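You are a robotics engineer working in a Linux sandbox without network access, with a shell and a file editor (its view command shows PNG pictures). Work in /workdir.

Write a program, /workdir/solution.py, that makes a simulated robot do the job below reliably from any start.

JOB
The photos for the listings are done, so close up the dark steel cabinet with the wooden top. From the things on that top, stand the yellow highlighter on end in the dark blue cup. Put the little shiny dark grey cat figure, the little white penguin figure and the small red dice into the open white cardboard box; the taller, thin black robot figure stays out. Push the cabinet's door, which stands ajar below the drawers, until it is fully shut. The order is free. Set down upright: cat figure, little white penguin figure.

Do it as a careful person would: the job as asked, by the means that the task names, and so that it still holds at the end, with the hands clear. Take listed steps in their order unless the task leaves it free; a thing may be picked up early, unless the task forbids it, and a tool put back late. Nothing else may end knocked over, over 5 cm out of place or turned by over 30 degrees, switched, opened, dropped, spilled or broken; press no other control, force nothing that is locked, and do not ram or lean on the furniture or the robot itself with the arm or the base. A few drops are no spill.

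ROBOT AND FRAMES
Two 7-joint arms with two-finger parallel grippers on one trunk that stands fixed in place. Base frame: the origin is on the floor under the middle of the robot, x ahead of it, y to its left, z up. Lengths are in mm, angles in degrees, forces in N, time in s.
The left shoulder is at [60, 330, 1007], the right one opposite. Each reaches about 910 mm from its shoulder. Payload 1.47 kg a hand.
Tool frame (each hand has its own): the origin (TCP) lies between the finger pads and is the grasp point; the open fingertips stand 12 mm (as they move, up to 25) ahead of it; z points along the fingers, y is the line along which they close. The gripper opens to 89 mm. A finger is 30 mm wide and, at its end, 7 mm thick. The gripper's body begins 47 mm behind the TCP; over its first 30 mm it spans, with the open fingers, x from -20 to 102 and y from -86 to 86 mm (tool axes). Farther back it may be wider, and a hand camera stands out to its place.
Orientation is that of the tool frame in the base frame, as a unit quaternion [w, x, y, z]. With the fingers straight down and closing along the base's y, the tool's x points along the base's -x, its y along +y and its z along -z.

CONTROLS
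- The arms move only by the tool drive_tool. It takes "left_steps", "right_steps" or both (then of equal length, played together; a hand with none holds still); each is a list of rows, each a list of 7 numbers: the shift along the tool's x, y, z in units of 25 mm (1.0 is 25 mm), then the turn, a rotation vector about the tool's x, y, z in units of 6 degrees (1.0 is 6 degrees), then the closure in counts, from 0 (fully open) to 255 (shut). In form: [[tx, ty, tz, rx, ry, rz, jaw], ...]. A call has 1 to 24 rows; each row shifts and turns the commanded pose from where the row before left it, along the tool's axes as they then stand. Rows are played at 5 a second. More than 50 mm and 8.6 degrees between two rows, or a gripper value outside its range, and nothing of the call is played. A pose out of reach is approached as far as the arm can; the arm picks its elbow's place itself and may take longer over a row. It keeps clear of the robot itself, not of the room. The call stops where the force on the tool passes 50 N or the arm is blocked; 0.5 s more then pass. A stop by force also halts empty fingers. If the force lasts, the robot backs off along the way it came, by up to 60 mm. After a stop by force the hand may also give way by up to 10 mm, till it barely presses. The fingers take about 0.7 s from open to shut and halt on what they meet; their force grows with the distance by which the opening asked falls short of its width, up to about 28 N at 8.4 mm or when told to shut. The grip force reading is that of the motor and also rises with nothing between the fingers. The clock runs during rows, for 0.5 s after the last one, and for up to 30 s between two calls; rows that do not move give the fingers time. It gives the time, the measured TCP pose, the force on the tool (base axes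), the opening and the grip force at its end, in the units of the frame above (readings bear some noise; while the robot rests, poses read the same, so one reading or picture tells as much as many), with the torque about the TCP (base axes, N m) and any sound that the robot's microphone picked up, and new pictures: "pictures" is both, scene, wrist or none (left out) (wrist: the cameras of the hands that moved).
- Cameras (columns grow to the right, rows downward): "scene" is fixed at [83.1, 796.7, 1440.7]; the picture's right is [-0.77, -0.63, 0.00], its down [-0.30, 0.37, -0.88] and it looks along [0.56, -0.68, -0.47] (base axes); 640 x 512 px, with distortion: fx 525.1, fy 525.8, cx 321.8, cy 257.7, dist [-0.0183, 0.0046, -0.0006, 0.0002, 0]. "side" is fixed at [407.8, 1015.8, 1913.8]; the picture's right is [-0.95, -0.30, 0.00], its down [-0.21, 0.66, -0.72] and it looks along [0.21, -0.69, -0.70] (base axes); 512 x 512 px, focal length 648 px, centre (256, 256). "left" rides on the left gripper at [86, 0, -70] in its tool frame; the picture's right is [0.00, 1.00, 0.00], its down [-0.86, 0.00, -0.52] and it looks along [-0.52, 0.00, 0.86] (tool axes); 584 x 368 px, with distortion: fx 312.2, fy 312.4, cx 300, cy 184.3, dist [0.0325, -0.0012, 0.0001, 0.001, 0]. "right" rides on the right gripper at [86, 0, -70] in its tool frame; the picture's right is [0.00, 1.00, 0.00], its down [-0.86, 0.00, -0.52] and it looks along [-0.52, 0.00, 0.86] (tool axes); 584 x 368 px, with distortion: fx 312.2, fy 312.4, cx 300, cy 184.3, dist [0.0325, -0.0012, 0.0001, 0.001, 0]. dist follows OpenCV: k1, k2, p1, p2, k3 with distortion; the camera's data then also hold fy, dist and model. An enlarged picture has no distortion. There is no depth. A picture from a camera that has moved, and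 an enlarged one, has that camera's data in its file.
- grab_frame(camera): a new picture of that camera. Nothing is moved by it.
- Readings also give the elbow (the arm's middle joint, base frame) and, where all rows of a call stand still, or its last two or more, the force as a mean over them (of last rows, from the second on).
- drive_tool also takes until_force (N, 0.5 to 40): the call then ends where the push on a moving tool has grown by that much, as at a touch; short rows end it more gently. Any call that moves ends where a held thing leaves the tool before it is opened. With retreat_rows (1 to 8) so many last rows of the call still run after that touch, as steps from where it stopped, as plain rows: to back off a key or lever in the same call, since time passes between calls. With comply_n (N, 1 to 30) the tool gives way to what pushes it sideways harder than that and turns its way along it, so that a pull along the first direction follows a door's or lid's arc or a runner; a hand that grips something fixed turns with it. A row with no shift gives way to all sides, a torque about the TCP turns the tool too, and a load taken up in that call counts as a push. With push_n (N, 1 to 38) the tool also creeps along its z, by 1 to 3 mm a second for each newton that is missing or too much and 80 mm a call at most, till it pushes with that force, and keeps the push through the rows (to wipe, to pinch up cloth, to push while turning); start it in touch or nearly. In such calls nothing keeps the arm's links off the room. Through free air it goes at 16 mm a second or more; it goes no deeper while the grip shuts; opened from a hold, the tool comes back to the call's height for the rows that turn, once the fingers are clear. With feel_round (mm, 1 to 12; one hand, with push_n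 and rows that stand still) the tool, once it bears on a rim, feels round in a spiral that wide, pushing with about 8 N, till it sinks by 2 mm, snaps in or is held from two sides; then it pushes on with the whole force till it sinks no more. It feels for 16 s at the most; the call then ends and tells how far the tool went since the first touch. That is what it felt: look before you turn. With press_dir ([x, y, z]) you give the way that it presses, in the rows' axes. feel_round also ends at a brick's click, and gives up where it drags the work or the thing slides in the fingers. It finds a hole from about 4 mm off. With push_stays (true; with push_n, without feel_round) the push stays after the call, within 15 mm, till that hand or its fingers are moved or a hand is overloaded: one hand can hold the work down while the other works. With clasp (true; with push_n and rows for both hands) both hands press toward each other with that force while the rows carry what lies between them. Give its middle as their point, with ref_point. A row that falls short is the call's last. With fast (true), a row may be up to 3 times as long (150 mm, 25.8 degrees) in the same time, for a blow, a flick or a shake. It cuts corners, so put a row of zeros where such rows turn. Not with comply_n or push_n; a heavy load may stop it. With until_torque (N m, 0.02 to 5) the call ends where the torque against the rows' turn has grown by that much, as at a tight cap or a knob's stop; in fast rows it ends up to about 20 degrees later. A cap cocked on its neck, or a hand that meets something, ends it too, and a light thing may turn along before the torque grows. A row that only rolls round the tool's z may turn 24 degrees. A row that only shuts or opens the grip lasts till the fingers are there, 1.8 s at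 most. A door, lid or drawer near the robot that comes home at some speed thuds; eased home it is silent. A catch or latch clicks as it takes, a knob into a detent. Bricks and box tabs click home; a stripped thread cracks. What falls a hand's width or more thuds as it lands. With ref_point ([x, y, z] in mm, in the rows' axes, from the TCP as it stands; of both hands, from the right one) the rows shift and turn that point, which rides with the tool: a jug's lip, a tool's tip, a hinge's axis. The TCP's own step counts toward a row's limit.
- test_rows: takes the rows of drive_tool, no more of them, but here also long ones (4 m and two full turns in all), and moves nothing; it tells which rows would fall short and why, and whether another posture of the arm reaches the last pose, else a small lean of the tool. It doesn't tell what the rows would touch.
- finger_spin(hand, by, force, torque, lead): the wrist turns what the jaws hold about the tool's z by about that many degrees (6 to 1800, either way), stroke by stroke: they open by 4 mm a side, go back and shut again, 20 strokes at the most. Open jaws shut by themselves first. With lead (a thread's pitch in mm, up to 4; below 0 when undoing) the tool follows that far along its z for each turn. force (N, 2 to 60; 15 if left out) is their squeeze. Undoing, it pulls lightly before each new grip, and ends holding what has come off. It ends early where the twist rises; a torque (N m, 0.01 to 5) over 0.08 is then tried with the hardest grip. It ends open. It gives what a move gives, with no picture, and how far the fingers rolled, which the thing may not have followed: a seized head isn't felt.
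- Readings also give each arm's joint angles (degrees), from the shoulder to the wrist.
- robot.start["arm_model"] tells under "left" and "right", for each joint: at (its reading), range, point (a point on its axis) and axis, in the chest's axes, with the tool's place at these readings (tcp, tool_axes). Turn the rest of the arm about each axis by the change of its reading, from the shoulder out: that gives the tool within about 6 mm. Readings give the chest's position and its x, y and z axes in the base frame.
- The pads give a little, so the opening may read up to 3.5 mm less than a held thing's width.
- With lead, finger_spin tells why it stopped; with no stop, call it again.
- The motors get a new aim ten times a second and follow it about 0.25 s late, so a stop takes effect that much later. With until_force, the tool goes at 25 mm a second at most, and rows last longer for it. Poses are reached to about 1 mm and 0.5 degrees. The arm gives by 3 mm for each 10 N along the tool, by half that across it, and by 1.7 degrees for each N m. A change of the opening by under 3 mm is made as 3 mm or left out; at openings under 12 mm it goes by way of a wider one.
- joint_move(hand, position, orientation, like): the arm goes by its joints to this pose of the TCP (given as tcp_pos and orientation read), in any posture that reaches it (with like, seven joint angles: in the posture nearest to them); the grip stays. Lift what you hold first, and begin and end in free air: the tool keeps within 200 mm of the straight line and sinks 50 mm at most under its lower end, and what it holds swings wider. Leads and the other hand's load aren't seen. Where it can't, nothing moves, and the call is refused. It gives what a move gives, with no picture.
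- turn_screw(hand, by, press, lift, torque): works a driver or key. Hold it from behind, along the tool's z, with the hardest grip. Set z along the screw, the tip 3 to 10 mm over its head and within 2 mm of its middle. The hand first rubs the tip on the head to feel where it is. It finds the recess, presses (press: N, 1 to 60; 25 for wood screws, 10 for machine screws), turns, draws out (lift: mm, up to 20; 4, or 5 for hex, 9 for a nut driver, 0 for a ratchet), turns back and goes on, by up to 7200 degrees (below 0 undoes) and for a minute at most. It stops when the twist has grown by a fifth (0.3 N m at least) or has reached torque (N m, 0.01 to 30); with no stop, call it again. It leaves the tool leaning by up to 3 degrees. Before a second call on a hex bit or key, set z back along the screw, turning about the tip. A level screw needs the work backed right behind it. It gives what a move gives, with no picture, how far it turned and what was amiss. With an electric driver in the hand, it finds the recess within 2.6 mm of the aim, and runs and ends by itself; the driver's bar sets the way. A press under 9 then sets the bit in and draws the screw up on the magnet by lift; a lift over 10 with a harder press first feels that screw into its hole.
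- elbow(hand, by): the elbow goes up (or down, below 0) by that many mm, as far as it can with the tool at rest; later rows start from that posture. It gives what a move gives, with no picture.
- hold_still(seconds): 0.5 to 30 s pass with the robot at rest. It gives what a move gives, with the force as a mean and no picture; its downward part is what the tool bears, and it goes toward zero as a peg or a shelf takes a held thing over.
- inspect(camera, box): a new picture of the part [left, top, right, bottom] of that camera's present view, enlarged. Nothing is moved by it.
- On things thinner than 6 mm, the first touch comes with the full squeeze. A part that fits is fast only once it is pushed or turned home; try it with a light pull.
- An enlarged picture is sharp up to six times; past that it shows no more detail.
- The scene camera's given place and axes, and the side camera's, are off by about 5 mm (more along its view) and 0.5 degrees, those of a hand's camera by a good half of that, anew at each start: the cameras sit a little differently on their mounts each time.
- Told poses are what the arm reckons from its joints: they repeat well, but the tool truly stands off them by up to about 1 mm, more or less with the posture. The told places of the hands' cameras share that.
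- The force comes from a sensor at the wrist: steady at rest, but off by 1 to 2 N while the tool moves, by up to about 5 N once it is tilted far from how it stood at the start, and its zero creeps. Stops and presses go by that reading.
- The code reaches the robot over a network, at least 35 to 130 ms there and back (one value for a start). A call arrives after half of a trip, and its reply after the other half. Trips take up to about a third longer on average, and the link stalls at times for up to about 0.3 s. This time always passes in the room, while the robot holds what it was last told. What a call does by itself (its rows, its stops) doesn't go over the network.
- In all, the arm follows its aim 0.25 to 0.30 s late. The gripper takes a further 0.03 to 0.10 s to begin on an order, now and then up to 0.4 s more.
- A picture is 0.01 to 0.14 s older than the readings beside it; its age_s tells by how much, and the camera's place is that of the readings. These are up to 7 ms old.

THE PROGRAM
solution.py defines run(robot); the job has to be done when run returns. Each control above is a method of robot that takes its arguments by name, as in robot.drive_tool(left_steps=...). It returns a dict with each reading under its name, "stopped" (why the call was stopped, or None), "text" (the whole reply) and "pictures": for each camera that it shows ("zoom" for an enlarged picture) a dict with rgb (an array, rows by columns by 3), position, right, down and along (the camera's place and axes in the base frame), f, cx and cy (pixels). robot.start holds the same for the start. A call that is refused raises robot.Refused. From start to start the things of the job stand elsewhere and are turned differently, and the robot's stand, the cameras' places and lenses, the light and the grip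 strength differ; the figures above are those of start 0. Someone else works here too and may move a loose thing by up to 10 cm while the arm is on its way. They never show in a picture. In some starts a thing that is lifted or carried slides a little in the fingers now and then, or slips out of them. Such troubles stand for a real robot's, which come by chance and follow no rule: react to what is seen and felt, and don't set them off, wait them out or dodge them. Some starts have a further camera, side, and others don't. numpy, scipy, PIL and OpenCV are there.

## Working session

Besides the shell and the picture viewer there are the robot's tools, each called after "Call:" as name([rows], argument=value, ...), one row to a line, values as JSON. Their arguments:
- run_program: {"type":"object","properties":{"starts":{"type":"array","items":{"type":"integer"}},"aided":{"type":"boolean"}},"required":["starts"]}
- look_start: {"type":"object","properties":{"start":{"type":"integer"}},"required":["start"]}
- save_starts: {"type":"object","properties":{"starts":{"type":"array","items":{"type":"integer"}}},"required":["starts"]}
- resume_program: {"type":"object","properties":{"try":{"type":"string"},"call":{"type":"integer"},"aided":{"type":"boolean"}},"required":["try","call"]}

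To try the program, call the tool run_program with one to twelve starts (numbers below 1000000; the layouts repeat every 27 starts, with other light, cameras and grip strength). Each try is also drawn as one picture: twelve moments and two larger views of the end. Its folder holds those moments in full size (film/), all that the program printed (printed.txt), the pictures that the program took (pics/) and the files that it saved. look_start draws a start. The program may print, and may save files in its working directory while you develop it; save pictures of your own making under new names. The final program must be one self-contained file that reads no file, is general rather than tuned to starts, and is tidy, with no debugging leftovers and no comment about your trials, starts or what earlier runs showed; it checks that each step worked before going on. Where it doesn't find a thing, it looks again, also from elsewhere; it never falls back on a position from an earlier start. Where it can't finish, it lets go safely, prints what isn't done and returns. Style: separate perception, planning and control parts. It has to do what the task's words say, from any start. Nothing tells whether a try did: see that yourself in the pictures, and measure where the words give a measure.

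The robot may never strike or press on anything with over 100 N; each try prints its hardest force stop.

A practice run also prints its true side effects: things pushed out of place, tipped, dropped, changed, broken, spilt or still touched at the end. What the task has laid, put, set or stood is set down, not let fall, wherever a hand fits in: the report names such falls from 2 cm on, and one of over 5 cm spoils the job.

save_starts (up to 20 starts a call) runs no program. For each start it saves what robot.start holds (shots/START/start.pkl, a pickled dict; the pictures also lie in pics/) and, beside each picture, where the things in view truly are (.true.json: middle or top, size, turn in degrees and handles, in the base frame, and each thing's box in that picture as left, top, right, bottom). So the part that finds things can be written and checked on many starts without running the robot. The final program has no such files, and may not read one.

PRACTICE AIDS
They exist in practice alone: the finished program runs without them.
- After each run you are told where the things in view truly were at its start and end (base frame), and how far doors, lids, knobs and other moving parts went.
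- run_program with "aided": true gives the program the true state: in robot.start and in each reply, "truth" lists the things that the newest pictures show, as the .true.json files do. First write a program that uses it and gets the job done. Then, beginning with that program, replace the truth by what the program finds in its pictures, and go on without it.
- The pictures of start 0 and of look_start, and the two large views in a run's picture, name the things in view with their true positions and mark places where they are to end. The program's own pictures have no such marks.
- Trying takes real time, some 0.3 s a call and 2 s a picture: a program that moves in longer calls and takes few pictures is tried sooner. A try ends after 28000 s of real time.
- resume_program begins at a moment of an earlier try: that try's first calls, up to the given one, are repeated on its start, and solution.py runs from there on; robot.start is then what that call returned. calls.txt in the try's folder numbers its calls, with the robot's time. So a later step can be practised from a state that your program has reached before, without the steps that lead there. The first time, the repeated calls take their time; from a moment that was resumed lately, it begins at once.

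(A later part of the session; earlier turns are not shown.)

View /workdir/v/a.png

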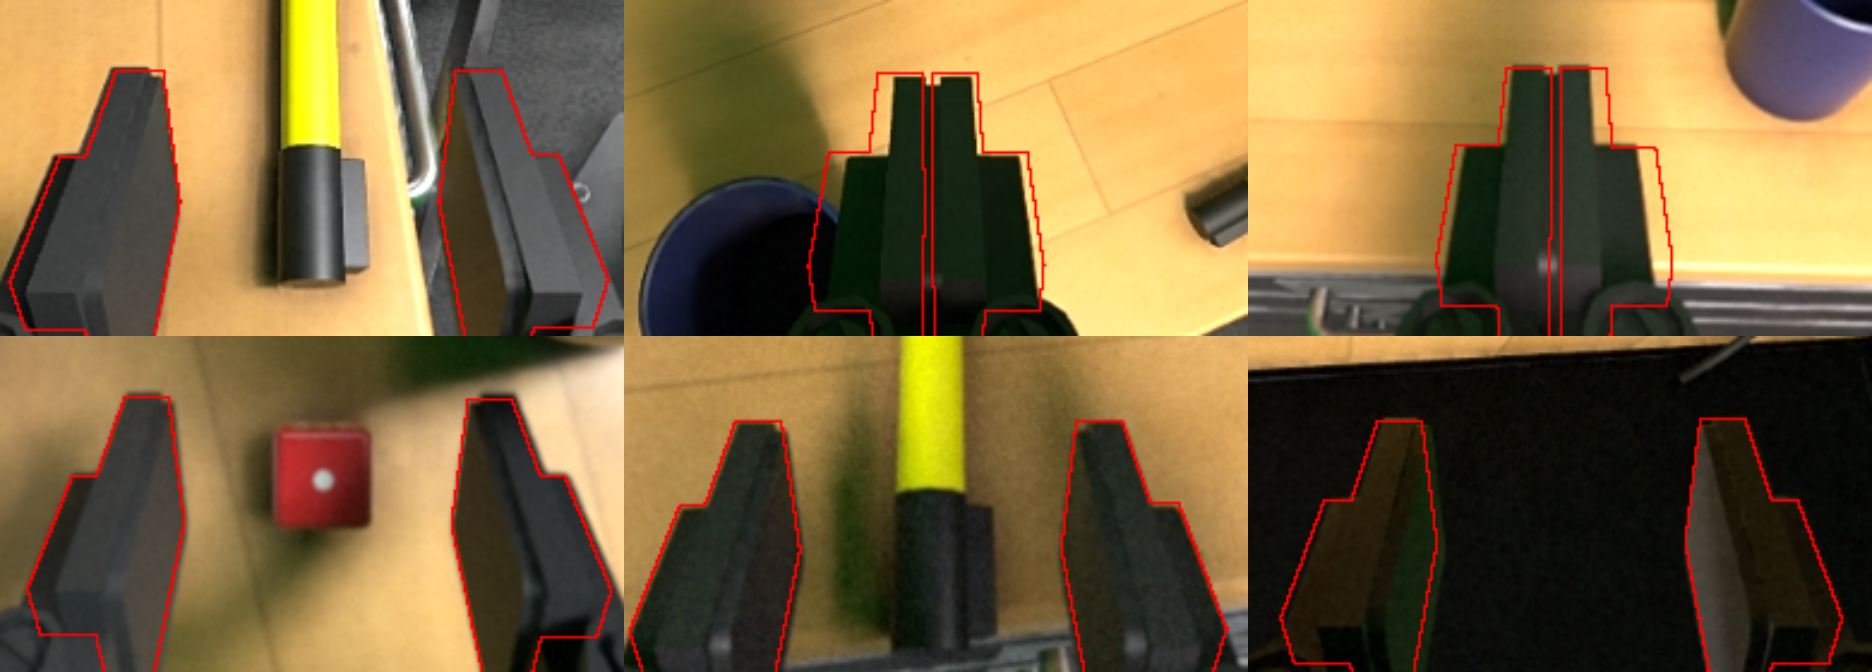

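```bash
cd /workdir && wc -l src/* && cat src/10_models.py src/20_world.py
```

```text
   278 src/10_models.py
    41 src/20_world.py
   120 src/24_views.py
   205 src/26_finding.py
   102 src/28_eyes.py
   259 src/30_planning.py
    97 src/32_paths.py
   334 src/34_grasps.py
   116 src/36_door.py
   117 src/40_control.py
   309 src/50_job.py
  1978 total
"""Clear the cabinet's top into the cup and the box, and push the cabinet's door shut.

Parts: models (sizes of the furniture, the things and the robot), perception (pictures to poses),
planning (grasps, set-downs and free paths), control (robot calls) and the job itself.
Lengths are in mm, poses are 4x4 matrices in the base frame, joint angles are in radians.
"""
from collections import namedtuple
from copy import copy
from itertools import islice, product

import cv2
import numpy as np
from scipy.optimize import minimize
from scipy.sparse.csgraph import dijkstra
from scipy.spatial.transform import Rotation

# ======================================================================================
# MODELS
# ======================================================================================

HANDS = ("left", "right")
UP = np.array([0.0, 0.0, 1.0])


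class Setback(Exception):
    """A step did not work out; the job looks again and plans anew."""


def shift(x=0.0, y=0.0, z=0.0):
    """Translation(s) as pose matrices; the arguments broadcast."""
    xyz = np.stack(np.broadcast_arrays(x, y, z), -1)
    pose = np.tile(np.eye(4), xyz.shape[:-1] + (1, 1))
    pose[..., :3, 3] = xyz
    return pose


def turn(axis, degrees):
    """Rotation(s) about the axis 'x', 'y' or 'z' as pose matrices."""
    angle = np.radians(degrees)
    i, j = {"x": (1, 2), "y": (2, 0), "z": (0, 1)}[axis]
    pose = np.tile(np.eye(4), np.shape(angle) + (1, 1))
    pose[..., i, i] = pose[..., j, j] = np.cos(angle)
    pose[..., j, i], pose[..., i, j] = np.sin(angle), -np.sin(angle)
    return pose


def leaning(tilt):
    """Tool pointing down and leaning toward +x by `tilt` degrees, its camera on the +x side."""
    return turn("y", -np.asarray(tilt, float)) @ turn("x", 180)


def apply(pose, points):
    return np.asarray(points, float) @ pose[:3, :3].T + pose[:3, 3]


def moved(pose, offset):
    pose = pose.copy()
    pose[..., :3, 3] += offset
    return pose


def heading(vector):
    return np.degrees(np.arctan2(vector[..., 1], vector[..., 0]))


def norm(vectors):
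    return np.linalg.norm(vectors, axis=-1)


def grid(*axes):
    """All combinations of the axes' values, one flat array per axis."""
    return [a.ravel() for a in np.meshgrid(*axes, indexing="ij")]


def beads(start, end, radius, gap):
    """A row of spheres (x, y, z, radius) at most `gap` apart."""
    count = int(np.ceil(norm(np.subtract(end, start)) / gap)) + 1
    return np.c_[np.linspace(start, end, count), np.full(count, radius)]


def placed(pose, spheres):
    return np.c_[apply(pose, spheres[:, :3]), spheres[:, 3]]


def cuboid(low, high, step=np.inf):
    """Points that span a block: its corners, and more in between if they would lie over `step` apart."""
    return np.c_[tuple(grid(*(np.linspace(a, b, 2 + int((b - a) / step)) for a, b in zip(low, high))))]


def lathe(*rings, sides=12):
    """Points that span a round body about z, from its (height, radius) rings."""
    angles = np.linspace(0, 2 * np.pi, sides, endpoint=False)
    return np.concatenate([np.c_[radius * np.cos(angles), radius * np.sin(angles), np.full(sides, z)] for z, radius in rings])


# ---- Furniture, in the cabinet's frame: origin under the door's hinge, x inward, y to the left.
TOP, TOP_THICKNESS = 930.0, 28.0
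TOP_FRONT, TOP_BACK, TOP_RIGHT, TOP_LEFT = -3.0, 455.0, -305.0, 695.0
DOOR_WIDTH, DOOR_THICKNESS, DOOR_BOTTOM, DOOR_TOP = 627.0, 20.0, 165.0, 600.0
CARCASS = ((-5, -1300, 0), (TOP_BACK, 700, TOP))
FIXTURES = (
    ((-66, -1000, 920), (TOP_BACK, TOP_RIGHT + 2, 1610)),   # light tent
    ((TOP_BACK, -1500, 0), (600, 1500, 2500)),              # wall
    ((412, -65, TOP), (TOP_BACK, 25, 1105)),                # socket, plug and hanging cord
    ((-38, -325, 640), (0, -105, 850)),                     # drawer handles
    ((-38, 200, 640), (0, 445, 850)),                       # drawer handles of the left neighbour
    ((-38, 35, 300), (0, 75, 490)),                         # its door handle
    ((-150, -1300, 600), (0, -630, 900)),                   # open drawers of the right neighbour
    ((-900, -1500, 0), (0, -700, 720)),                     # boxes on the floor
)
UNSEEN_CLUTTER = ((TOP_FRONT, TOP_RIGHT, TOP), (TOP_BACK, TOP_LEFT, TOP + 125))
CORD = ((445, -28), (405, -45), (365, -78), (335, -118), (316, -160), (325, -198), (341, -235), (346, -275), (341, -303))
SURFACE = cuboid((TOP_FRONT, TOP_RIGHT, TOP), (TOP_BACK, TOP_LEFT, TOP), 50)
FRONT_EDGE = cuboid((TOP_FRONT, TOP_RIGHT, TOP - TOP_THICKNESS), (TOP_FRONT, TOP_LEFT, TOP), 50)
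WALL = cuboid((TOP_BACK, TOP_RIGHT, TOP), (TOP_BACK, TOP_LEFT, TOP + 300), 100)
WIRING = [np.r_[cuboid((*a, TOP), (*a, TOP + 8)), cuboid((*b, TOP), (*b, TOP + 8))] for a, b in zip(CORD, CORD[1:])]
WIRING += [cuboid((425, -65, 1015), (TOP_BACK, 25, 1105)), cuboid((430, -35, TOP), (450, -10, 1015))]

# ---- Things. Their frames have z along their axis and the origin at their foot.
CAT, PENGUIN, DICE, PEN = "cat figure", "penguin figure", "dice", "highlighter"
CUP, BOX, ROBOT_FIGURE = "cup", "box", "robot figure"
FIGURES = (CAT, PENGUIN)
GOALS = {PEN: CUP, DICE: BOX, PENGUIN: BOX, CAT: BOX}
BOX_HALF, BOX_HEIGHT, BOX_WALL, BOX_FLOOR = (85.0, 60.0), 60.0, 2.5, 3.0
CUP_FOOT_RADIUS, CUP_RIM_RADIUS, CUP_HEIGHT, CUP_WALL, CUP_FLOOR = 35.0, 40.0, 110.0, 3.5, 4.0
PEN_CAP = 29.5

# Length along the axis, height of the axis when lying, jaw opening to take it and to let it go, heights on
# the axis where it is pinched when standing and when lying, and spheres that stand in for it as an obstacle.
Shape = namedtuple("Shape", "length lying_height take_opening release_opening standing_holds lying_holds spheres")
SHAPES = {
    CAT: Shape(50, 9.0, 46, 24, (36, 41), (37.5, 16),
               np.array([(0, 0, 10, 12.0), (0, 0, 24, 9), (0, 0, 40, 11)])),
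    PENGUIN: Shape(39, 8.5, 46, 28, (14, 34), (34, 14),
                   np.array([(0, 0, 11, 12.5), (0, 0, 20, 10), (0, 0, 31, 9)])),
    DICE: Shape(19, 9.5, 46, 28, (), (), np.array([(0, 0, 9.5, 14.0)])),
    PEN: Shape(99, 7.5, 42, 26, (), (78, 62, 46, 14),
               np.r_[beads((0, 0, 9), (0, 0, 24), 12, 8), beads((0, 0, 34), (0, 0, 92), 7.5, 8)]),
    ROBOT_FIGURE: Shape(75, 8.0, 0, 0, (), (), beads((0, 0, 12), (0, 0, 62), 19, 17)),
}


# How things look: convex parts by the tint that they show. The first tint is the most telling one.
BOX_RIM = cuboid((-BOX_HALF[0], -BOX_HALF[1], BOX_HEIGHT), (*BOX_HALF, BOX_HEIGHT))
BOX_CORNERS = np.array([(1, 1, 0), (1, -1, 0), (-1, -1, 0), (-1, 1, 0)]) * (*np.subtract(BOX_HALF, BOX_WALL), 0) + BOX_FLOOR * UP
BOX_CREASES = [np.array([corner, end]) for corner, neighbour in zip(BOX_CORNERS, np.roll(BOX_CORNERS, 1, 0))
               for end in (neighbour, corner + BOX_HEIGHT * UP)]
CUP_RIM = lathe((CUP_HEIGHT, CUP_RIM_RADIUS), sides=24)
LOOKS = {
    CAT: {"speck": [lathe((0, 10), (3, 10)), lathe((3, 5), (8, 8), (13, 9.3), (18, 8), (22, 4.5)), lathe((22, 5.5), (33, 4.5)),
                    lathe((33, 4), (36, 6.6), (41, 6.8), (49, 3.5))]},
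    PENGUIN: {"speck": [lathe((0, 6.5), (7, 10), (13, 11), (21, 9.5), (26, 5)), lathe((26, 5), (30, 7.5), (35, 7.2), (39, 3))]},
    DICE: {"red": [cuboid((-9.2, -9.2, 0), (9.2, 9.2, 18.8))]},
    PEN: {"yellow": [lathe((PEN_CAP, 7.8), (100, 7.8))], "speck": [lathe((-1, 8.5), (PEN_CAP, 8.5))]},
    ROBOT_FIGURE: {"speck": [cuboid((-6, -10, 0), (6, 10, 35)), cuboid((-6, -15, 35), (6, 15, 62)), lathe((62, 6), (75, 6))]},
    CUP: {"blue": [CUP_RIM], "plain": [np.r_[CUP_RIM, lathe((0, CUP_FOOT_RADIUS), sides=24)]]},
    BOX: {"plain": [np.r_[BOX_RIM, BOX_RIM * (1, 1, 0)]],
          "ridge": [np.r_[side, side - BOX_WALL * np.sign(side) * (1, 1, 0)]
                    for side in (BOX_RIM[BOX_RIM[:, axis] * sign > 0] for axis, sign in product((0, 1), (1, -1)))]},
}
FIGURE_LIGHT = {CAT: 0.0, PENGUIN: 0.45}  # logarithm of their brightness beside the wood's


def is_upright(pose):
    return pose[2, 2] > 0.9


def lying_pose(name, x, y, direction, floor=TOP):
    """Pose of a thing that lies with its middle at (x, y) and its top end toward `direction`."""
    shape = SHAPES[name]
    return shift(x, y, floor + shape.lying_height) @ turn("z", direction) @ turn("y", 90) @ shift(z=-shape.length / 2)


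def middle(name, pose):
    return apply(pose, (0, 0, SHAPES[name].length / 2)) if name in SHAPES else pose[:3, 3]


def displacement(name, before, after):
    """How far the thing's corners or ends have moved between two poses."""
    marks = BOX_RIM if name == BOX else np.outer((0, SHAPES[name].length if name in SHAPES else 0), UP)
    return norm(apply(before, marks)[:, None] - apply(after, marks)).min(1).max()


# ---- Robot: stand, joint chain (modified DH: twist sign, length, offset) and link shapes.
STAND = (((-135, -465, 690), (175, 465, 740)), ((-100, -100, 0), (100, 100, 690)), ((-140, -35, 740), (-70, 35, 1900)))
SHOULDER = {"left": np.array([60.0, 330.0, 1007.0]), "right": np.array([60.0, -330.0, 1007.0])}
CHAIN = ((0, 0, 0), (-1, 0, 0), (1, 0, 293), (1, 52.5, 0), (1, 77.5, 342.5), (1, 0, 0), (-1, 76, 97))
FLANGE_TO_TCP, MOST_WRIST_DISTANCE = 149.8, 643.0
JOINT_LOW = np.radians([-168, -60, -168, 25, -168, -70, -168])
JOINT_HIGH = np.radians([168, 108, 168, 145, 168, 160, 168])
READING_SIGN = {"left": np.array([-1, 1, -1, -1, -1, 1, -1]), "right": np.array([1, 1, 1, -1, 1, 1, 1])}
READING_ZERO = np.array([0, 0, 0, 180.0, 0, 0, 0])
LINKS = (  # link, capsule ends and radius for the right arm; the left arm is its mirror image
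    (0, (0, 0, -200), (0, 0, 0), 50), (0, (0, 0, 0), (0, 80, 0), 50),
    (1, (0, 0, 80), (0, -60, 80), 50), (1, (0, -60, 80), (0, -150, 0), 50),
    (2, (0, 0, -140), (20, 0, -10), 50), (2, (52.5, 0, 0), (52.5, -78, 0), 47),
    (3, (0, 0, 78), (77.5, -80, 74), 47), (3, (77.5, -80, 74), (77.5, -90, 0), 48),
    (4, (0, 0, -230), (0, 0, -150), 43), (4, (0, 0, -150), (0, 52, -60), 39), (4, (0, 52, -60), (0, 52, 0), 41),
    (5, (0, 0, -30), (0, 0, 30), 42), (5, (0, 0, 0), (76, 0, 0), 42),
)
PARKED = {"left": np.radians([75, -55, 0, 45, 0, 100, 0.0]), "right": np.radians([-70, -55, 0, 45, 0, 100, 0.0])}
PAD_HALF_WIDTH, PAD_LENGTH, PAD_THICKNESS, FULL_OPENING = 16.0, 40.0, 7.0, 89.0
CAMERA_PLACE, CAMERA_TILT = np.array([86.0, 0.0, -70.0]), 31.2
SHUT_FINGERS = [cuboid((0, -5.9, 0), (13.4, 5.9, 24.5)), cuboid((-5, -13.1, -5), (5, 13.1, 16))]


def other_hand(hand):
    return HANDS[1 - HANDS.index(hand)]


def link_spheres(hand):
    """The link that carries each sphere of the arm, and the spheres in their links' frames."""
    rows = [(link, beads(a, b, radius, 40)) for link, a, b, radius in LINKS]
    owner = np.concatenate([np.full(len(s), link) for link, s in rows])
    spheres = np.concatenate([s for _, s in rows])
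    if hand == "left":
        spheres[np.arange(len(owner)), np.where(owner % 2, 2, 1)] *= -1
    return owner, spheres


ARMS = {hand: link_spheres(hand) for hand in HANDS}


def fingertip(opening):
    """How far the fingertips stand ahead of the TCP."""
    return 25.3 - 55 + np.sqrt(55 ** 2 - (opening / 2 - 9) ** 2)


def both_fingers(spheres):
    return np.r_[spheres, spheres * (1, -1, 1, 1)]


def pad_spheres(opening):
    tip, y = fingertip(opening), opening / 2 + PAD_THICKNESS / 2
    rows = [beads((x, y, tip - 3.5), (x, y, tip - PAD_LENGTH + 3.5), 3.5, 6) for x in np.linspace(-12.5, 12.5, 5)]
    return both_fingers(np.concatenate(rows))


def closing_spheres(opening):
    """Spheres that fill the room which the pads sweep as they shut."""
    tip, y = fingertip(opening), opening / 2 - 5
    return np.concatenate([beads((x, -y, tip - z), (x, y, tip - z), 5, 8) for x, z in product((-10, 10), (5, 20))])


def housing_spheres(opening):
    """Close-fitting spheres for all of the gripper but its pads."""
    tip, half = fingertip(opening), opening / 2
    joint = np.array([0, half + 11, tip - 45])
    corner = (0, np.interp(opening, (0, 19, 54, 89), (47, 55, 69, 80)), np.interp(opening, (0, 19, 54, 89), (-42, -44, -53, -65)))
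    finger = [beads((x, half + 9.5, tip - 13), (x, half + 9.5, tip - 40), 4.5, 7) for x in (-4, 4)]
    finger += [beads(joint + (x, 0, 0), (x, 22, -52), 6, 8) for x in (-9, 0, 9)]
    finger += [beads(joint, corner, 7.5, 8), beads(corner, (0, 45, -78), 7.5, 9)]
    body = []
    for z, back, front in ((-56, -11, 20), (-69, -13, 21), (-83, -15, 22), (-98, -18, 23)):
        outline = [(back, -42, z), (back, 42, z), (front, 42, z), (front, -42, z)]
        body += [beads(a, b, 10, 14)[1:] for a, b in zip(outline, outline[1:] + outline[:1])]
    body += [beads((4, -28, -56), (4, 28, -56), 10, 14), beads((0, -20, -122), (0, 20, -122), 35, 14)]
    body += [beads((0, 0, -155), (0, 0, -250), 41, 24), [(0, 42, -160, 13)]]
    body += [beads((x, -13, z), (x, 13, z), 5, 9) for x, z in product((-51, -38), (-85, -99, -114))]
    body += [beads((35, 0, -120), (83, 0, -90), 7, 9), [(90.5, 0, -82, 20)]]
    return np.concatenate([both_fingers(np.concatenate(finger))] + body)


def gripper_spheres(opening):
    return np.r_[pad_spheres(opening), housing_spheres(opening)]


def hull_spheres(opening):
    """A few generous spheres that enclose the whole gripper."""
    tip, half = fingertip(opening), opening / 2
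    finger = [(x, half + 5, tip - z, 14) for x, z in product((-8, 8), (9, 26))]
    finger += [(0, half + 11, tip - 48, 22), (0, 44 + 0.3 * opening, -45 - 0.2 * opening, 21),
               (4, 32, -72, 36), (2, 22, -115, 41)]
    body = [(4, 0, -72, 36), (-42, 0, -99, 29), (60, 0, -105, 20), (90.5, 0, -82, 22),
            (0, 5, -160, 50), (0, 0, -205, 45), (0, 0, -250, 44)]
    return np.r_[both_fingers(np.array(finger)), body]


class World:
    """What the robot believes: the cabinet's frame, the door's angle, the resting things' poses, its own postures."""

    def __init__(self, cabinet, postures):
        self.cabinet, self.door_angle, self.things, self.postures = cabinet, 0.0, {}, postures
        self.held = None

    def on_top(self, point):
        x, y, _ = apply(np.linalg.inv(self.cabinet), point)
        return TOP_FRONT < x < TOP_BACK and TOP_RIGHT < y < TOP_LEFT

    def is_within(self, container, points):
        """Whether the points lie over the floor of the box or the cup."""
        if container not in self.things:
            return np.zeros(np.shape(points)[:-1], bool)
        local = apply(np.linalg.inv(self.things[container]), points)[..., :2]
        return np.all(np.abs(local) < BOX_HALF, -1) if container == BOX else norm(local) < CUP_RIM_RADIUS

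    def contents(self, container):
        return [name for name in GOALS if name in self.things and self.is_within(container, middle(name, self.things[name]))]

    def floor_under(self, name):
        return TOP + BOX_FLOOR * (name in self.contents(BOX))

    def is_stowed(self, name):
        return name in self.contents(GOALS[name]) and (name not in FIGURES or is_upright(self.things[name]))

    def missing(self):
        return [name for name in LOOKS if name not in self.things and name != self.held]

    def with_things(self, things):
        world = copy(self)
        world.things = dict(things)
        return world

    def with_idle_arm_parked(self, busy):
        world = copy(self)
        world.postures = {hand: q if hand == busy else PARKED[hand] for hand, q in self.postures.items()}
        return world
```

```bash
cd /workdir && cat src/50_job.py
```

```text
# ======================================================================================
# THE JOB
# ======================================================================================

class Drift(Setback):
    """A thing was seen somewhat off its expected place; its new pose is known."""


class Job:
    ORDER = (PEN, DICE, PENGUIN, CAT)
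    MOST_ATTEMPTS = 12
    GUARD = 8.0  # N: no descent goes on against more
    # Spots of the top to look at, in the cabinet's frame, and from how far. Later rounds follow if something is missing.
    SURVEY = ((((150, 280), (150, 70), (150, -130)), 420),
              (((130, -180), (330, -60), (110, 60), (330, 230), (110, 300), (230, 540)), 320))
    DOOR_LOOKOUTS = (((-110, -330, DOOR_TOP), 600, 10), ((-110, -400, DOOR_TOP), 450, 25))

    def __init__(self, robot):
        self.rig = Rig(robot)
        self.eyes = Eyes(self.rig)
        self.world, self.door_is_shut = None, False

    # ---- Getting about.

    def go(self, hand, postures):
        """Bring the arm into the first of the postures that it finds a free way to. Returns its index."""
        rig, space = self.rig, Space(self.world, hand)
        for index in sorted({0, 1, len(postures) // 3, 2 * len(postures) // 3} & set(range(len(postures)))):
            path = free_path(space, rig.postures[hand], postures[index], rig.opening(hand), rig.loads[hand])
            if path is not None:
                rig.run_through(hand, path)
                return index
        raise Setback(f"the {hand} arm finds no free way")

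    def park(self, hand):
        if np.abs(self.rig.postures[hand] - PARKED[hand]).max() > 0.1:
            self.go(hand, [PARKED[hand]])

    def travel(self, hand, postures):
        """Like go, with the other arm out of the way and empty jaws shut."""
        self.park(other_hand(hand))
        self.rig.set_opening(hand, 0)
        return self.go(hand, postures)

    # ---- Looking.

    def look(self, hand, target, distance, slant, **aim):
        """Views of the target: one from the hand's camera, or none if the arm cannot get it there."""
        postures = viewpoints(Space(self.world.with_idle_arm_parked(hand), hand), target, distance, slant, **aim)
        if not len(postures):
            return []
        self.travel(hand, postures)
        return [self.eyes.view(hand)]

    def find_furniture(self):
        """Find the cabinet in the start's pictures, or else in more that are taken with the hands turned."""
        views = [self.eyes.view(*item) for item in self.rig.robot.start["pictures"].items()]
        for swing in (25, -50, 25):
            self.world = world_from(views, self.rig.postures)
            if self.world:
                return
            for hand in HANDS:
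                self.rig.reach(hand, [self.rig.pose(hand) @ turn("z", swing)])
            views = [self.eyes.view(camera) for camera in self.rig.cameras]
        raise Setback("the cabinet is nowhere to be seen")

    def scout(self):
        """The hand that is nearer to the middle of the top."""
        centre = apply(self.world.cabinet, SURFACE.mean(0))
        return min(HANDS, key=lambda hand: norm(SHOULDER[hand] - centre))

    def survey(self):
        """Look over the top, then into the box and the cup, then more closely, till nothing is missing."""
        world, hand, views = self.world, self.scout(), []
        for spots, distance in self.SURVEY:
            for spot in spots:
                views += self.look(hand, apply(world.cabinet, (*spot, TOP)), distance, 25)
            world.cabinet = find_cabinet(views, world.cabinet).pose
            world.things = things_on_top(views, world)
            if BOX in world.things and set(world.missing()) & set(GOALS):
                self.look_into_box(hand)
            if CUP in world.things and PEN in world.missing():
                self.look_into_cup(hand)
            if not world.missing():
                return

    def examine(self, name):
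        """Look at a figure on the top closely, from two sides."""
        views, spot = [], middle(name, self.world.things[name])
        for slant, aside in ((12, -50), (35, 50)):
            views += self.look(self.scout(), spot, 200, slant, aside=aside, raised=9)
        pose = examined(name, views, self.world)
        if pose is None:
            raise Setback(f"the {name} is not where it was")
        self.world.things[name] = pose

    def look_into_box(self, hand):
        views, centre = [], self.world.things[BOX][:3, 3]
        for aside in (-50, 50):
            views += self.look(hand, centre, 250, 22, aside=aside, raised=9)
        box = tracked(BOX, views, self.world)
        if box is not None:
            self.world.things[BOX] = box
        check_box(views, self.world)

    def look_into_cup(self, hand):
        world, cup = self.world, self.world.things[CUP]
        world.things.pop(PEN, None)
        for aside in (0, 60, -60):
            for view in self.look(hand, cup[:3, 3] + CUP_HEIGHT * UP, 190, 5, aside=aside, raised=9):
                if shows_pen_in_cup(view, world):
                    world.things[PEN] = cup @ shift(z=CUP_FLOOR)
                    return

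    def find_container(self, hand, container):
        """Look for the cup or the box, with a thing in the hand, after it has been moved."""
        world, views = self.world, self.eyes.fixed_views()
        for distance in (260, 380):
            views += self.look(hand, world.things[container][:3, 3], distance, 30, raised=9)
            others = world.with_things({name: pose for name, pose in world.things.items() if name not in world.contents(container)})
            for fit in sightings(container, views, others)[:1]:
                world.things = {**others.things, container: fit.pose}
                if container == BOX and set(world.missing()) & set(GOALS):
                    self.look_into_box(hand)
                return

    # ---- Picking and placing.

    def descend(self, hand, way, stops, name):
        """Go down the way from stop to stop, looking each time whether the named thing is still there.

        Returns the way, shifted to where the thing was seen from the upper stops.
        """
        world = self.world
        for stop in stops:
            self.rig.reach(hand, [way[stop]], pace=5, until_force=self.GUARD)
            before, seen = world.things[name], tracked(name, [self.eyes.view(hand)], world)
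            is_high = stop >= len(way) - 2
            if seen is None or displacement(name, before, seen) > (25 if is_high else 9):
                raise Setback(f"the {name} is not where it was")
            if is_high:
                world.things[name] = seen
                if displacement(name, before, seen) > 7:
                    raise Drift(f"the {name} is a little off")
                way = moved(way, middle(name, seen) - middle(name, before))
        return way

    def pick(self, move):
        rig, hand, name = self.rig, move.hand, move.name
        take = select(move.takes, self.travel(hand, move.takes.high))
        way = take.way
        try:
            self.eyes.calibrate(hand)
            rig.set_opening(hand, take.opening)
            way = self.descend(hand, way, [4, 3, 2, 1], name)
            rig.reach(hand, way[:1], pace=4, until_force=self.GUARD)
            rig.set_opening(hand, 0)
            way = safe_lift(self.world, move, take, way)
            del self.world.things[name]
            self.world.held = name
            rig.loads[hand] = placed(np.linalg.inv(move.grip), SHAPES[name].spheres)
        finally:
            rig.withdraw(hand, way)
        if not rig.holds_something(hand):
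            raise Setback(f"the {name} is not in the hand")

    def set_down(self, move, rests):
        """Set the held thing down at its goal, or at one of the rests on the top if any are given."""
        rig, world, hand, name = self.rig, self.world, move.hand, move.name
        puts = plan_puts(world, move, rig.opening(hand) + 9, rests)
        put = select(puts, self.travel(hand, puts.high))
        way = put.way
        try:
            if rests:
                rig.reach(hand, way[:1:-1], pace=5, until_force=self.GUARD)
            else:
                way = self.descend(hand, way, [4, 3], GOALS[name])
            rig.touch(hand, moved(way[0], -1.5 * UP), force=4, pace=1.2)
            if not rig.holds_something(hand):
                raise Setback(f"the {name} slipped out")
            rig.set_opening(hand, put.opening)
            rig.loads[hand] = world.held = None
            world.things[name] = moved(put.thing, (way[0] - put.way[0])[:3, 3])
        finally:
            rig.withdraw(hand, way)

    def place(self, move):
        """Set the held thing down as planned, or if that keeps failing on a free spot of the top."""
        hand, name, is_stale = move.hand, move.name, False
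        for attempt in range(7):
            try:
                if attempt > 4:
                    return self.set_down(move, upright_rests(self.world, name) + lying_rests(self.world, name))
                if is_stale:
                    self.find_container(hand, GOALS[name])
                return self.set_down(move, [] if move.rest is None else [move.rest])
            except Setback as setback:
                if not self.rig.holds_something(hand):
                    raise
                is_stale = not isinstance(setback, Drift)
        raise Setback(f"there is no place for the {name}")

    def let_go(self):
        """Leave the hands empty. What one still holds is lowered till it rests on something."""
        rig = self.rig
        for hand in HANDS:
            above = rig.pose(hand)
            if rig.holds_something(hand) and rig.touch(hand, moved(above, (TOP - above[2, 3]) * UP), force=4, pace=3):
                rig.set_opening(hand, rig.opening(hand) + 14)
                rig.withdraw(hand, above[None])
            rig.loads[hand] = self.world.held = None

    def advance(self, name):
        """Bring the thing one move nearer to its goal, and look at the outcome. Returns whether there is a way on."""
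        world, goal = self.world, GOALS[name]
        if {name, goal} & set(world.missing()):
            self.survey()
        if {name, goal} & set(world.missing()) or world.is_stowed(name):
            return False
        if name in FIGURES and name not in world.contents(BOX):
            self.examine(name)
        move = plan_move(world, name)
        if move is None and name in FIGURES and not is_upright(world.things[name]):
            move = plan_fetch(world, name)
        if move is None:
            print(f"No hand can bring the {name} into the {goal} from where it is")
            return False
        self.pick(move)
        self.place(move)
        if name in world.contents(goal):
            (self.look_into_cup if goal == CUP else self.look_into_box)(move.hand)
        return True

    def stow(self, name):
        for _ in range(self.MOST_ATTEMPTS):
            try:
                if self.world.is_stowed(name) or not self.advance(name):
                    break
            except Drift:
                continue
            except Setback as setback:
                print(f"Looking again, since {setback}")
                self.let_go()
                self.world.things.pop(name, None)

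    # ---- The door.

    def look_at_door(self, lookout):
        """The angle at which the door is seen to stand ajar, or None."""
        spot, distance, slant = lookout
        return find_door_angle(self.look(self.scout(), apply(self.world.cabinet, spot), distance, slant), self.world.cabinet)

    def push_door(self):
        """Push the door till it stops. Returns whether it latched, or stopped flush with the cabinet's front."""
        rig, pushes, inward = self.rig, door_pushes(self.world), self.world.cabinet[:3, 0]
        if not pushes:
            raise Setback("no hand reaches the door")
        hand = pushes[0].hand
        pushes = [push for push in pushes if push.hand == hand]
        push = pushes[self.travel(hand, [push.posture for push in pushes])]
        heard_before = len(rig.sounds)
        try:
            rig.reach(hand, push.descent, pace=5, slack=12, until_force=15)
            try:
                rig.reach(hand, push.swing[:-1], pace=5, slack=12, until_force=25)
                stopped = rig.follow(hand, [push.swing[-1], moved(push.swing[-1], 15 * inward)], pace=2, until_force=12)
                gap = (push.swing[-1] - rig.pose(hand))[:3, 3] @ inward
            finally:
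                rig.follow(hand, [push.swing[2], push.descent[-1]], pace=20)
        finally:
            rig.withdraw(hand, np.array(push.descent[::-1]))
        return any("click" in sound for sound in rig.sounds[heard_before:]) or (stopped and abs(gap) < 8)

    def shut_door(self):
        world = self.world
        for lookout in 2 * self.DOOR_LOOKOUTS:
            try:
                world.door_angle = self.look_at_door(lookout) or max(world.door_angle, 8.0)
                if self.push_door():
                    world.door_angle = 0.0
                    self.door_is_shut = self.look_at_door(lookout) is None
                if self.door_is_shut:
                    return
            except Setback as setback:
                print(f"Trying the door again, since {setback}")

    # ---- All of it.

    def work(self):
        self.find_furniture()
        for name in 2 * self.ORDER:
            self.stow(name)
        self.shut_door()
        for hand in HANDS:
            self.park(hand)

    def undone(self):
        left = [f"the {name} is not in the {goal} as asked" for name, goal in GOALS.items()
                if not (self.world and self.world.is_stowed(name))]
        return left + ["the door is not shut"] * (not self.door_is_shut)


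def run(robot):
    job = Job(robot)
    try:
        job.work()
    except Setback as setback:
        print(f"Stopped, since {setback}")
    print("Not done: " + "; ".join(job.undone()) if job.undone() else "All done.")
```

```bash
cd /workdir && cat src/28_eyes.py src/40_control.py
```

```text
# ---- Keeping the world up to date.

FINGER_REACH, FINGER_DISTANCE = 20, 116.0  # pixels that the fingers may be off, and their distance from the camera


def finger_votes(view, tool):
    """How well the outline of the shut fingers fits the picture, for each shift of it by up to FINGER_REACH pixels."""
    mask = view.cover(tool, SHUT_FINGERS).astype(np.float32)
    top, left, right, reach = rows.min() - 8, columns.min() - 8, columns.max() + 8, FINGER_REACH
    edges = (cv2.GaussianBlur(mask, (0, 0), 2) - cv2.GaussianBlur(mask, (0, 0), 0.8))[top:top + 60, left:right]
    grey = np.log(view.rgb.mean(2) + 20)[top - reach:top + 60 + reach, left - reach:right + reach]
    return cv2.matchTemplate(grey, edges, cv2.TM_CCOEFF)


class Eyes:
    """Takes the pictures. Whenever a hand's jaws are shut, it learns how that hand's camera really sits."""

    def __init__(self, rig):
        self.rig, self.votes = rig, {}

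    def view(self, camera, picture=None):
        view = View(picture or self.rig.picture(camera))
        if camera in HANDS and self.rig.opening(camera) < 1:
            self.votes[camera] = self.votes.get(camera, 0) + finger_votes(view, self.rig.pose(camera))
        if camera in self.votes:
            pixels = np.array(cv2.minMaxLoc(self.votes[camera])[3]) - FINGER_REACH
            view.position -= (pixels / view.focus * FINGER_DISTANCE) @ view.axes[:2]
        view.hide(self.rig.body())
        return view

    def calibrate(self, hand):
        """Make sure that the hand's camera has seen the shut fingers."""
        if hand not in self.votes:
            self.view(hand)

    def fixed_views(self):
        return [self.view(camera) for camera in self.rig.cameras if camera not in HANDS]


def world_from(views, postures):
    """The world with its cabinet and door but no things yet, or None if the cabinet does not show."""
    fit = find_cabinet(views)
    if fit is None or fit.match < 0.3:
        return None
    world = World(fit.pose, postures)
    world.door_angle = find_door_angle(views, fit.pose) or 0.0
    return world


def things_on_top(views, world):
    """All things found anew, and those that the views say nothing against.

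    The cup and the box keep their contents unless they have moved.
    """
    seen, inside = world.with_things({}), {container: world.contents(container) for container in (CUP, BOX)}
    loose = [name for name in LOOKS if name not in inside[CUP] + inside[BOX]]
    find_things(loose, views, seen)
    for name in set(loose) & set(world.things) - set(seen.things):
        pose = tracked(name, views, seen.with_things({**seen.things, name: world.things[name]}))
        if pose is not None:
            seen.things[name] = pose
    for container, contents in inside.items():
        if contents and container in seen.things and displacement(container, world.things[container], seen.things[container]) < 10:
            seen.things.update({name: world.things[name] for name in (container, *contents)})
    return seen.things


def tracked(name, views, world):
    """The thing's pose as close views show it, or None if it is gone. It stays as it was if they cannot tell."""
    search, believed = search_for(name, views, world, name in world.contents(BOX)), world.things[name]
    if search.judge(believed).shown < 0.25:
        return believed
    fit = search.refine(believed, 4, 0.3 if name in GOALS else 0.1)
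    return fit.pose if fit.shown > 0.1 and fit.match > {BOX: 0.6, CUP: 0.15}.get(name, -0.2) else None


def examined(name, views, world):
    """The figure's pose, standing or lying, as close views of its place show it, or None if it is gone."""
    boxed, believed = name in world.contents(BOX), world.things[name]
    search = search_for(name, views, world, boxed, traced=True)
    if search.judge(believed).shown < 0.25:
        return believed
    fit = resting_fit(search, name, middle(name, believed), world.floor_under(name))
    return fit.pose if fit.match > -0.1 else None


def check_box(views, world):
    """Bring the box's contents up to date, and look in it for the things that are missing."""
    for name in world.contents(BOX):
        world.things[name] = (examined if name in FIGURES else tracked)(name, views, world)
        if world.things[name] is None:
            del world.things[name]
    find_things([name for name in world.missing() if name in GOALS], views, world, boxed=True)


def shows_pen_in_cup(view, world):
    mouth = view.cover(world.things[CUP], [CUP_RIM], -6) & view.clear
    scale = view.focus[0] / norm(world.things[CUP][:3, 3] + CUP_HEIGHT / 2 * UP - view.position)
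    return np.sum(mouth & (view.tints["green"] > 0.3)) > 60 * scale ** 2


# ======================================================================================
# CONTROL
# ======================================================================================

class Rig:
    """The robot's controls, in terms of poses and postures."""

    ROW_SHIFT, ROW_TURN, MOST_ROWS, SHUT = 25.0, 6.0, 24, 255
    LONGEST_HOP = np.radians(28)

    def __init__(self, robot):
        self.robot, self.readings, self.postures = robot, {}, {}
        self.cameras, self.sounds = list(robot.start["pictures"]), []
        self.closure = dict.fromkeys(HANDS, 0)
        self.loads = dict.fromkeys(HANDS)  # spheres, in the tool's frame, of what each hand holds
        self.note(robot.start)

    def note(self, reply):
        self.readings.update(reply)
        self.sounds.append(str(reply.get("heard")))
        for hand in HANDS:
            self.postures[hand] = np.radians(READING_ZERO + READING_SIGN[hand] * self.readings[f"{hand}_joint angles"])

    def call(self, control, **arguments):
        try:
            reply = getattr(self.robot, control)(**arguments)
        except self.robot.Refused as refusal:
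            raise Setback(f"{control} was refused: {refusal}") from refusal
        self.note(reply)
        return reply

    def picture(self, camera):
        return self.call("grab_frame", camera=camera)["pictures"][camera]

    def body(self):
        """Spheres that stand in for the arms and what they hold."""
        spheres = []
        for hand, load in self.loads.items():
            gripper = gripper_spheres(self.opening(hand))
            spheres.append(arm_spheres(hand, self.postures[hand], gripper if load is None else np.r_[gripper, load + (0, 0, 0, 4)]))
        return np.concatenate(spheres)

    def pose(self, hand):
        pose = shift(*self.readings[f"{hand}_tcp_pos"])
        pose[:3, :3] = Rotation.from_quat(np.roll(self.readings[f"{hand}_orientation"], -1)).as_matrix()
        return pose

    def opening(self, hand):
        return self.readings[f"{hand}_gripper_width"]

    def force(self, hand):
        return np.array(self.readings[f"{hand}_wrist_force"])

    def holds_something(self, hand):
        return self.closure[hand] == self.SHUT and self.opening(hand) > 4

    def play(self, hand, rows, **options):
        """Play rows of shifts and turns. Returns why they were stopped, or None."""
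        rows = [[float(value) for value in row] + [self.closure[hand]] for row in rows]
        for first in range(0, len(rows), self.MOST_ROWS):
            stopped = self.call("drive_tool", **{f"{hand}_steps": rows[first:first + self.MOST_ROWS]}, **options)["stopped"]
            if stopped:
                return stopped
        return None

    def follow(self, hand, poses, pace=16.0, **options):
        """Drive the tool straight from pose to pose, by `pace` mm a row at most."""
        here, rows = self.pose(hand), []
        for pose in poses:
            distance, angle = pose_gap(here, pose)
            count = int(max(distance / pace, angle / 4)) + 1
            for there in blend(here, pose, np.arange(1, count + 1) / count):
                step, here = np.linalg.inv(here) @ there, there
                twist = Rotation.from_matrix(step[:3, :3]).as_rotvec(degrees=True)
                rows.append([*step[:3, 3] / self.ROW_SHIFT, *twist / self.ROW_TURN])
        return self.play(hand, rows + [np.zeros(6)] * ("until_force" not in options), **options)

    def reach(self, hand, poses, pace=16.0, slack=5.0, **options):
        """Like follow, but the last pose has to be reached."""
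        stopped = self.follow(hand, poses, pace, **options)
        distance, angle = pose_gap(self.pose(hand), poses[-1])
        if stopped or max(distance, angle) > slack:
            raise Setback(f"the {hand} hand fell short by {distance:.0f} mm: {stopped or 'out of reach'}")

    def touch(self, hand, pose, force, pace):
        """Move gently toward the pose till something resists close to it, or twice at one place. Returns whether it did."""
        stops = [pose]
        while len(stops) < 8 and self.follow(hand, [pose], pace, until_force=force):
            stops.append(self.pose(hand))
            if pose_gap(stops[-1], pose)[0] < 4 or pose_gap(*stops[-2:])[0] < 1.5:
                return True
        return False

    def withdraw(self, hand, way):
        """Rise along what is left of a way that leads up into free air."""
        ahead = way[way[:, 2, 3] > self.pose(hand)[2, 3] + 2]
        return self.follow(hand, ahead, pace=11) if len(ahead) else None

    def run_through(self, hand, postures):
        """Take the arm through the postures by its joints, in hops short enough to keep to the straight lines."""
        for start, end in zip(postures, postures[1:]):
            for q in np.linspace(start, end, int(np.abs(end - start).max() / self.LONGEST_HOP) + 2)[1:]:
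                pose = tool_at(hand, q)
                stopped = self.call("joint_move", hand=hand, position=pose[:3, 3].tolist(),
                                    orientation=np.roll(Rotation.from_matrix(pose[:3, :3]).as_quat(), 1).tolist(),
                                    like=(READING_SIGN[hand] * (np.degrees(q) - READING_ZERO)).tolist())["stopped"]
                centres = arm_centres(hand, link_frames(hand, np.array([q, self.postures[hand]])))
                if stopped or norm((centres[:, 0] - centres[:, 1]).T).max() > 45:
                    raise Setback(f"the {hand} arm left its path: {stopped or 'it took another posture'}")

    def set_opening(self, hand, opening):
        closure = int(np.interp(opening, (0, 18.7, 54.1, 88.9), (self.SHUT, 200, 100, 0)))
        if closure != self.closure[hand]:
            self.closure[hand] = closure
            self.play(hand, [np.zeros(6)])
```

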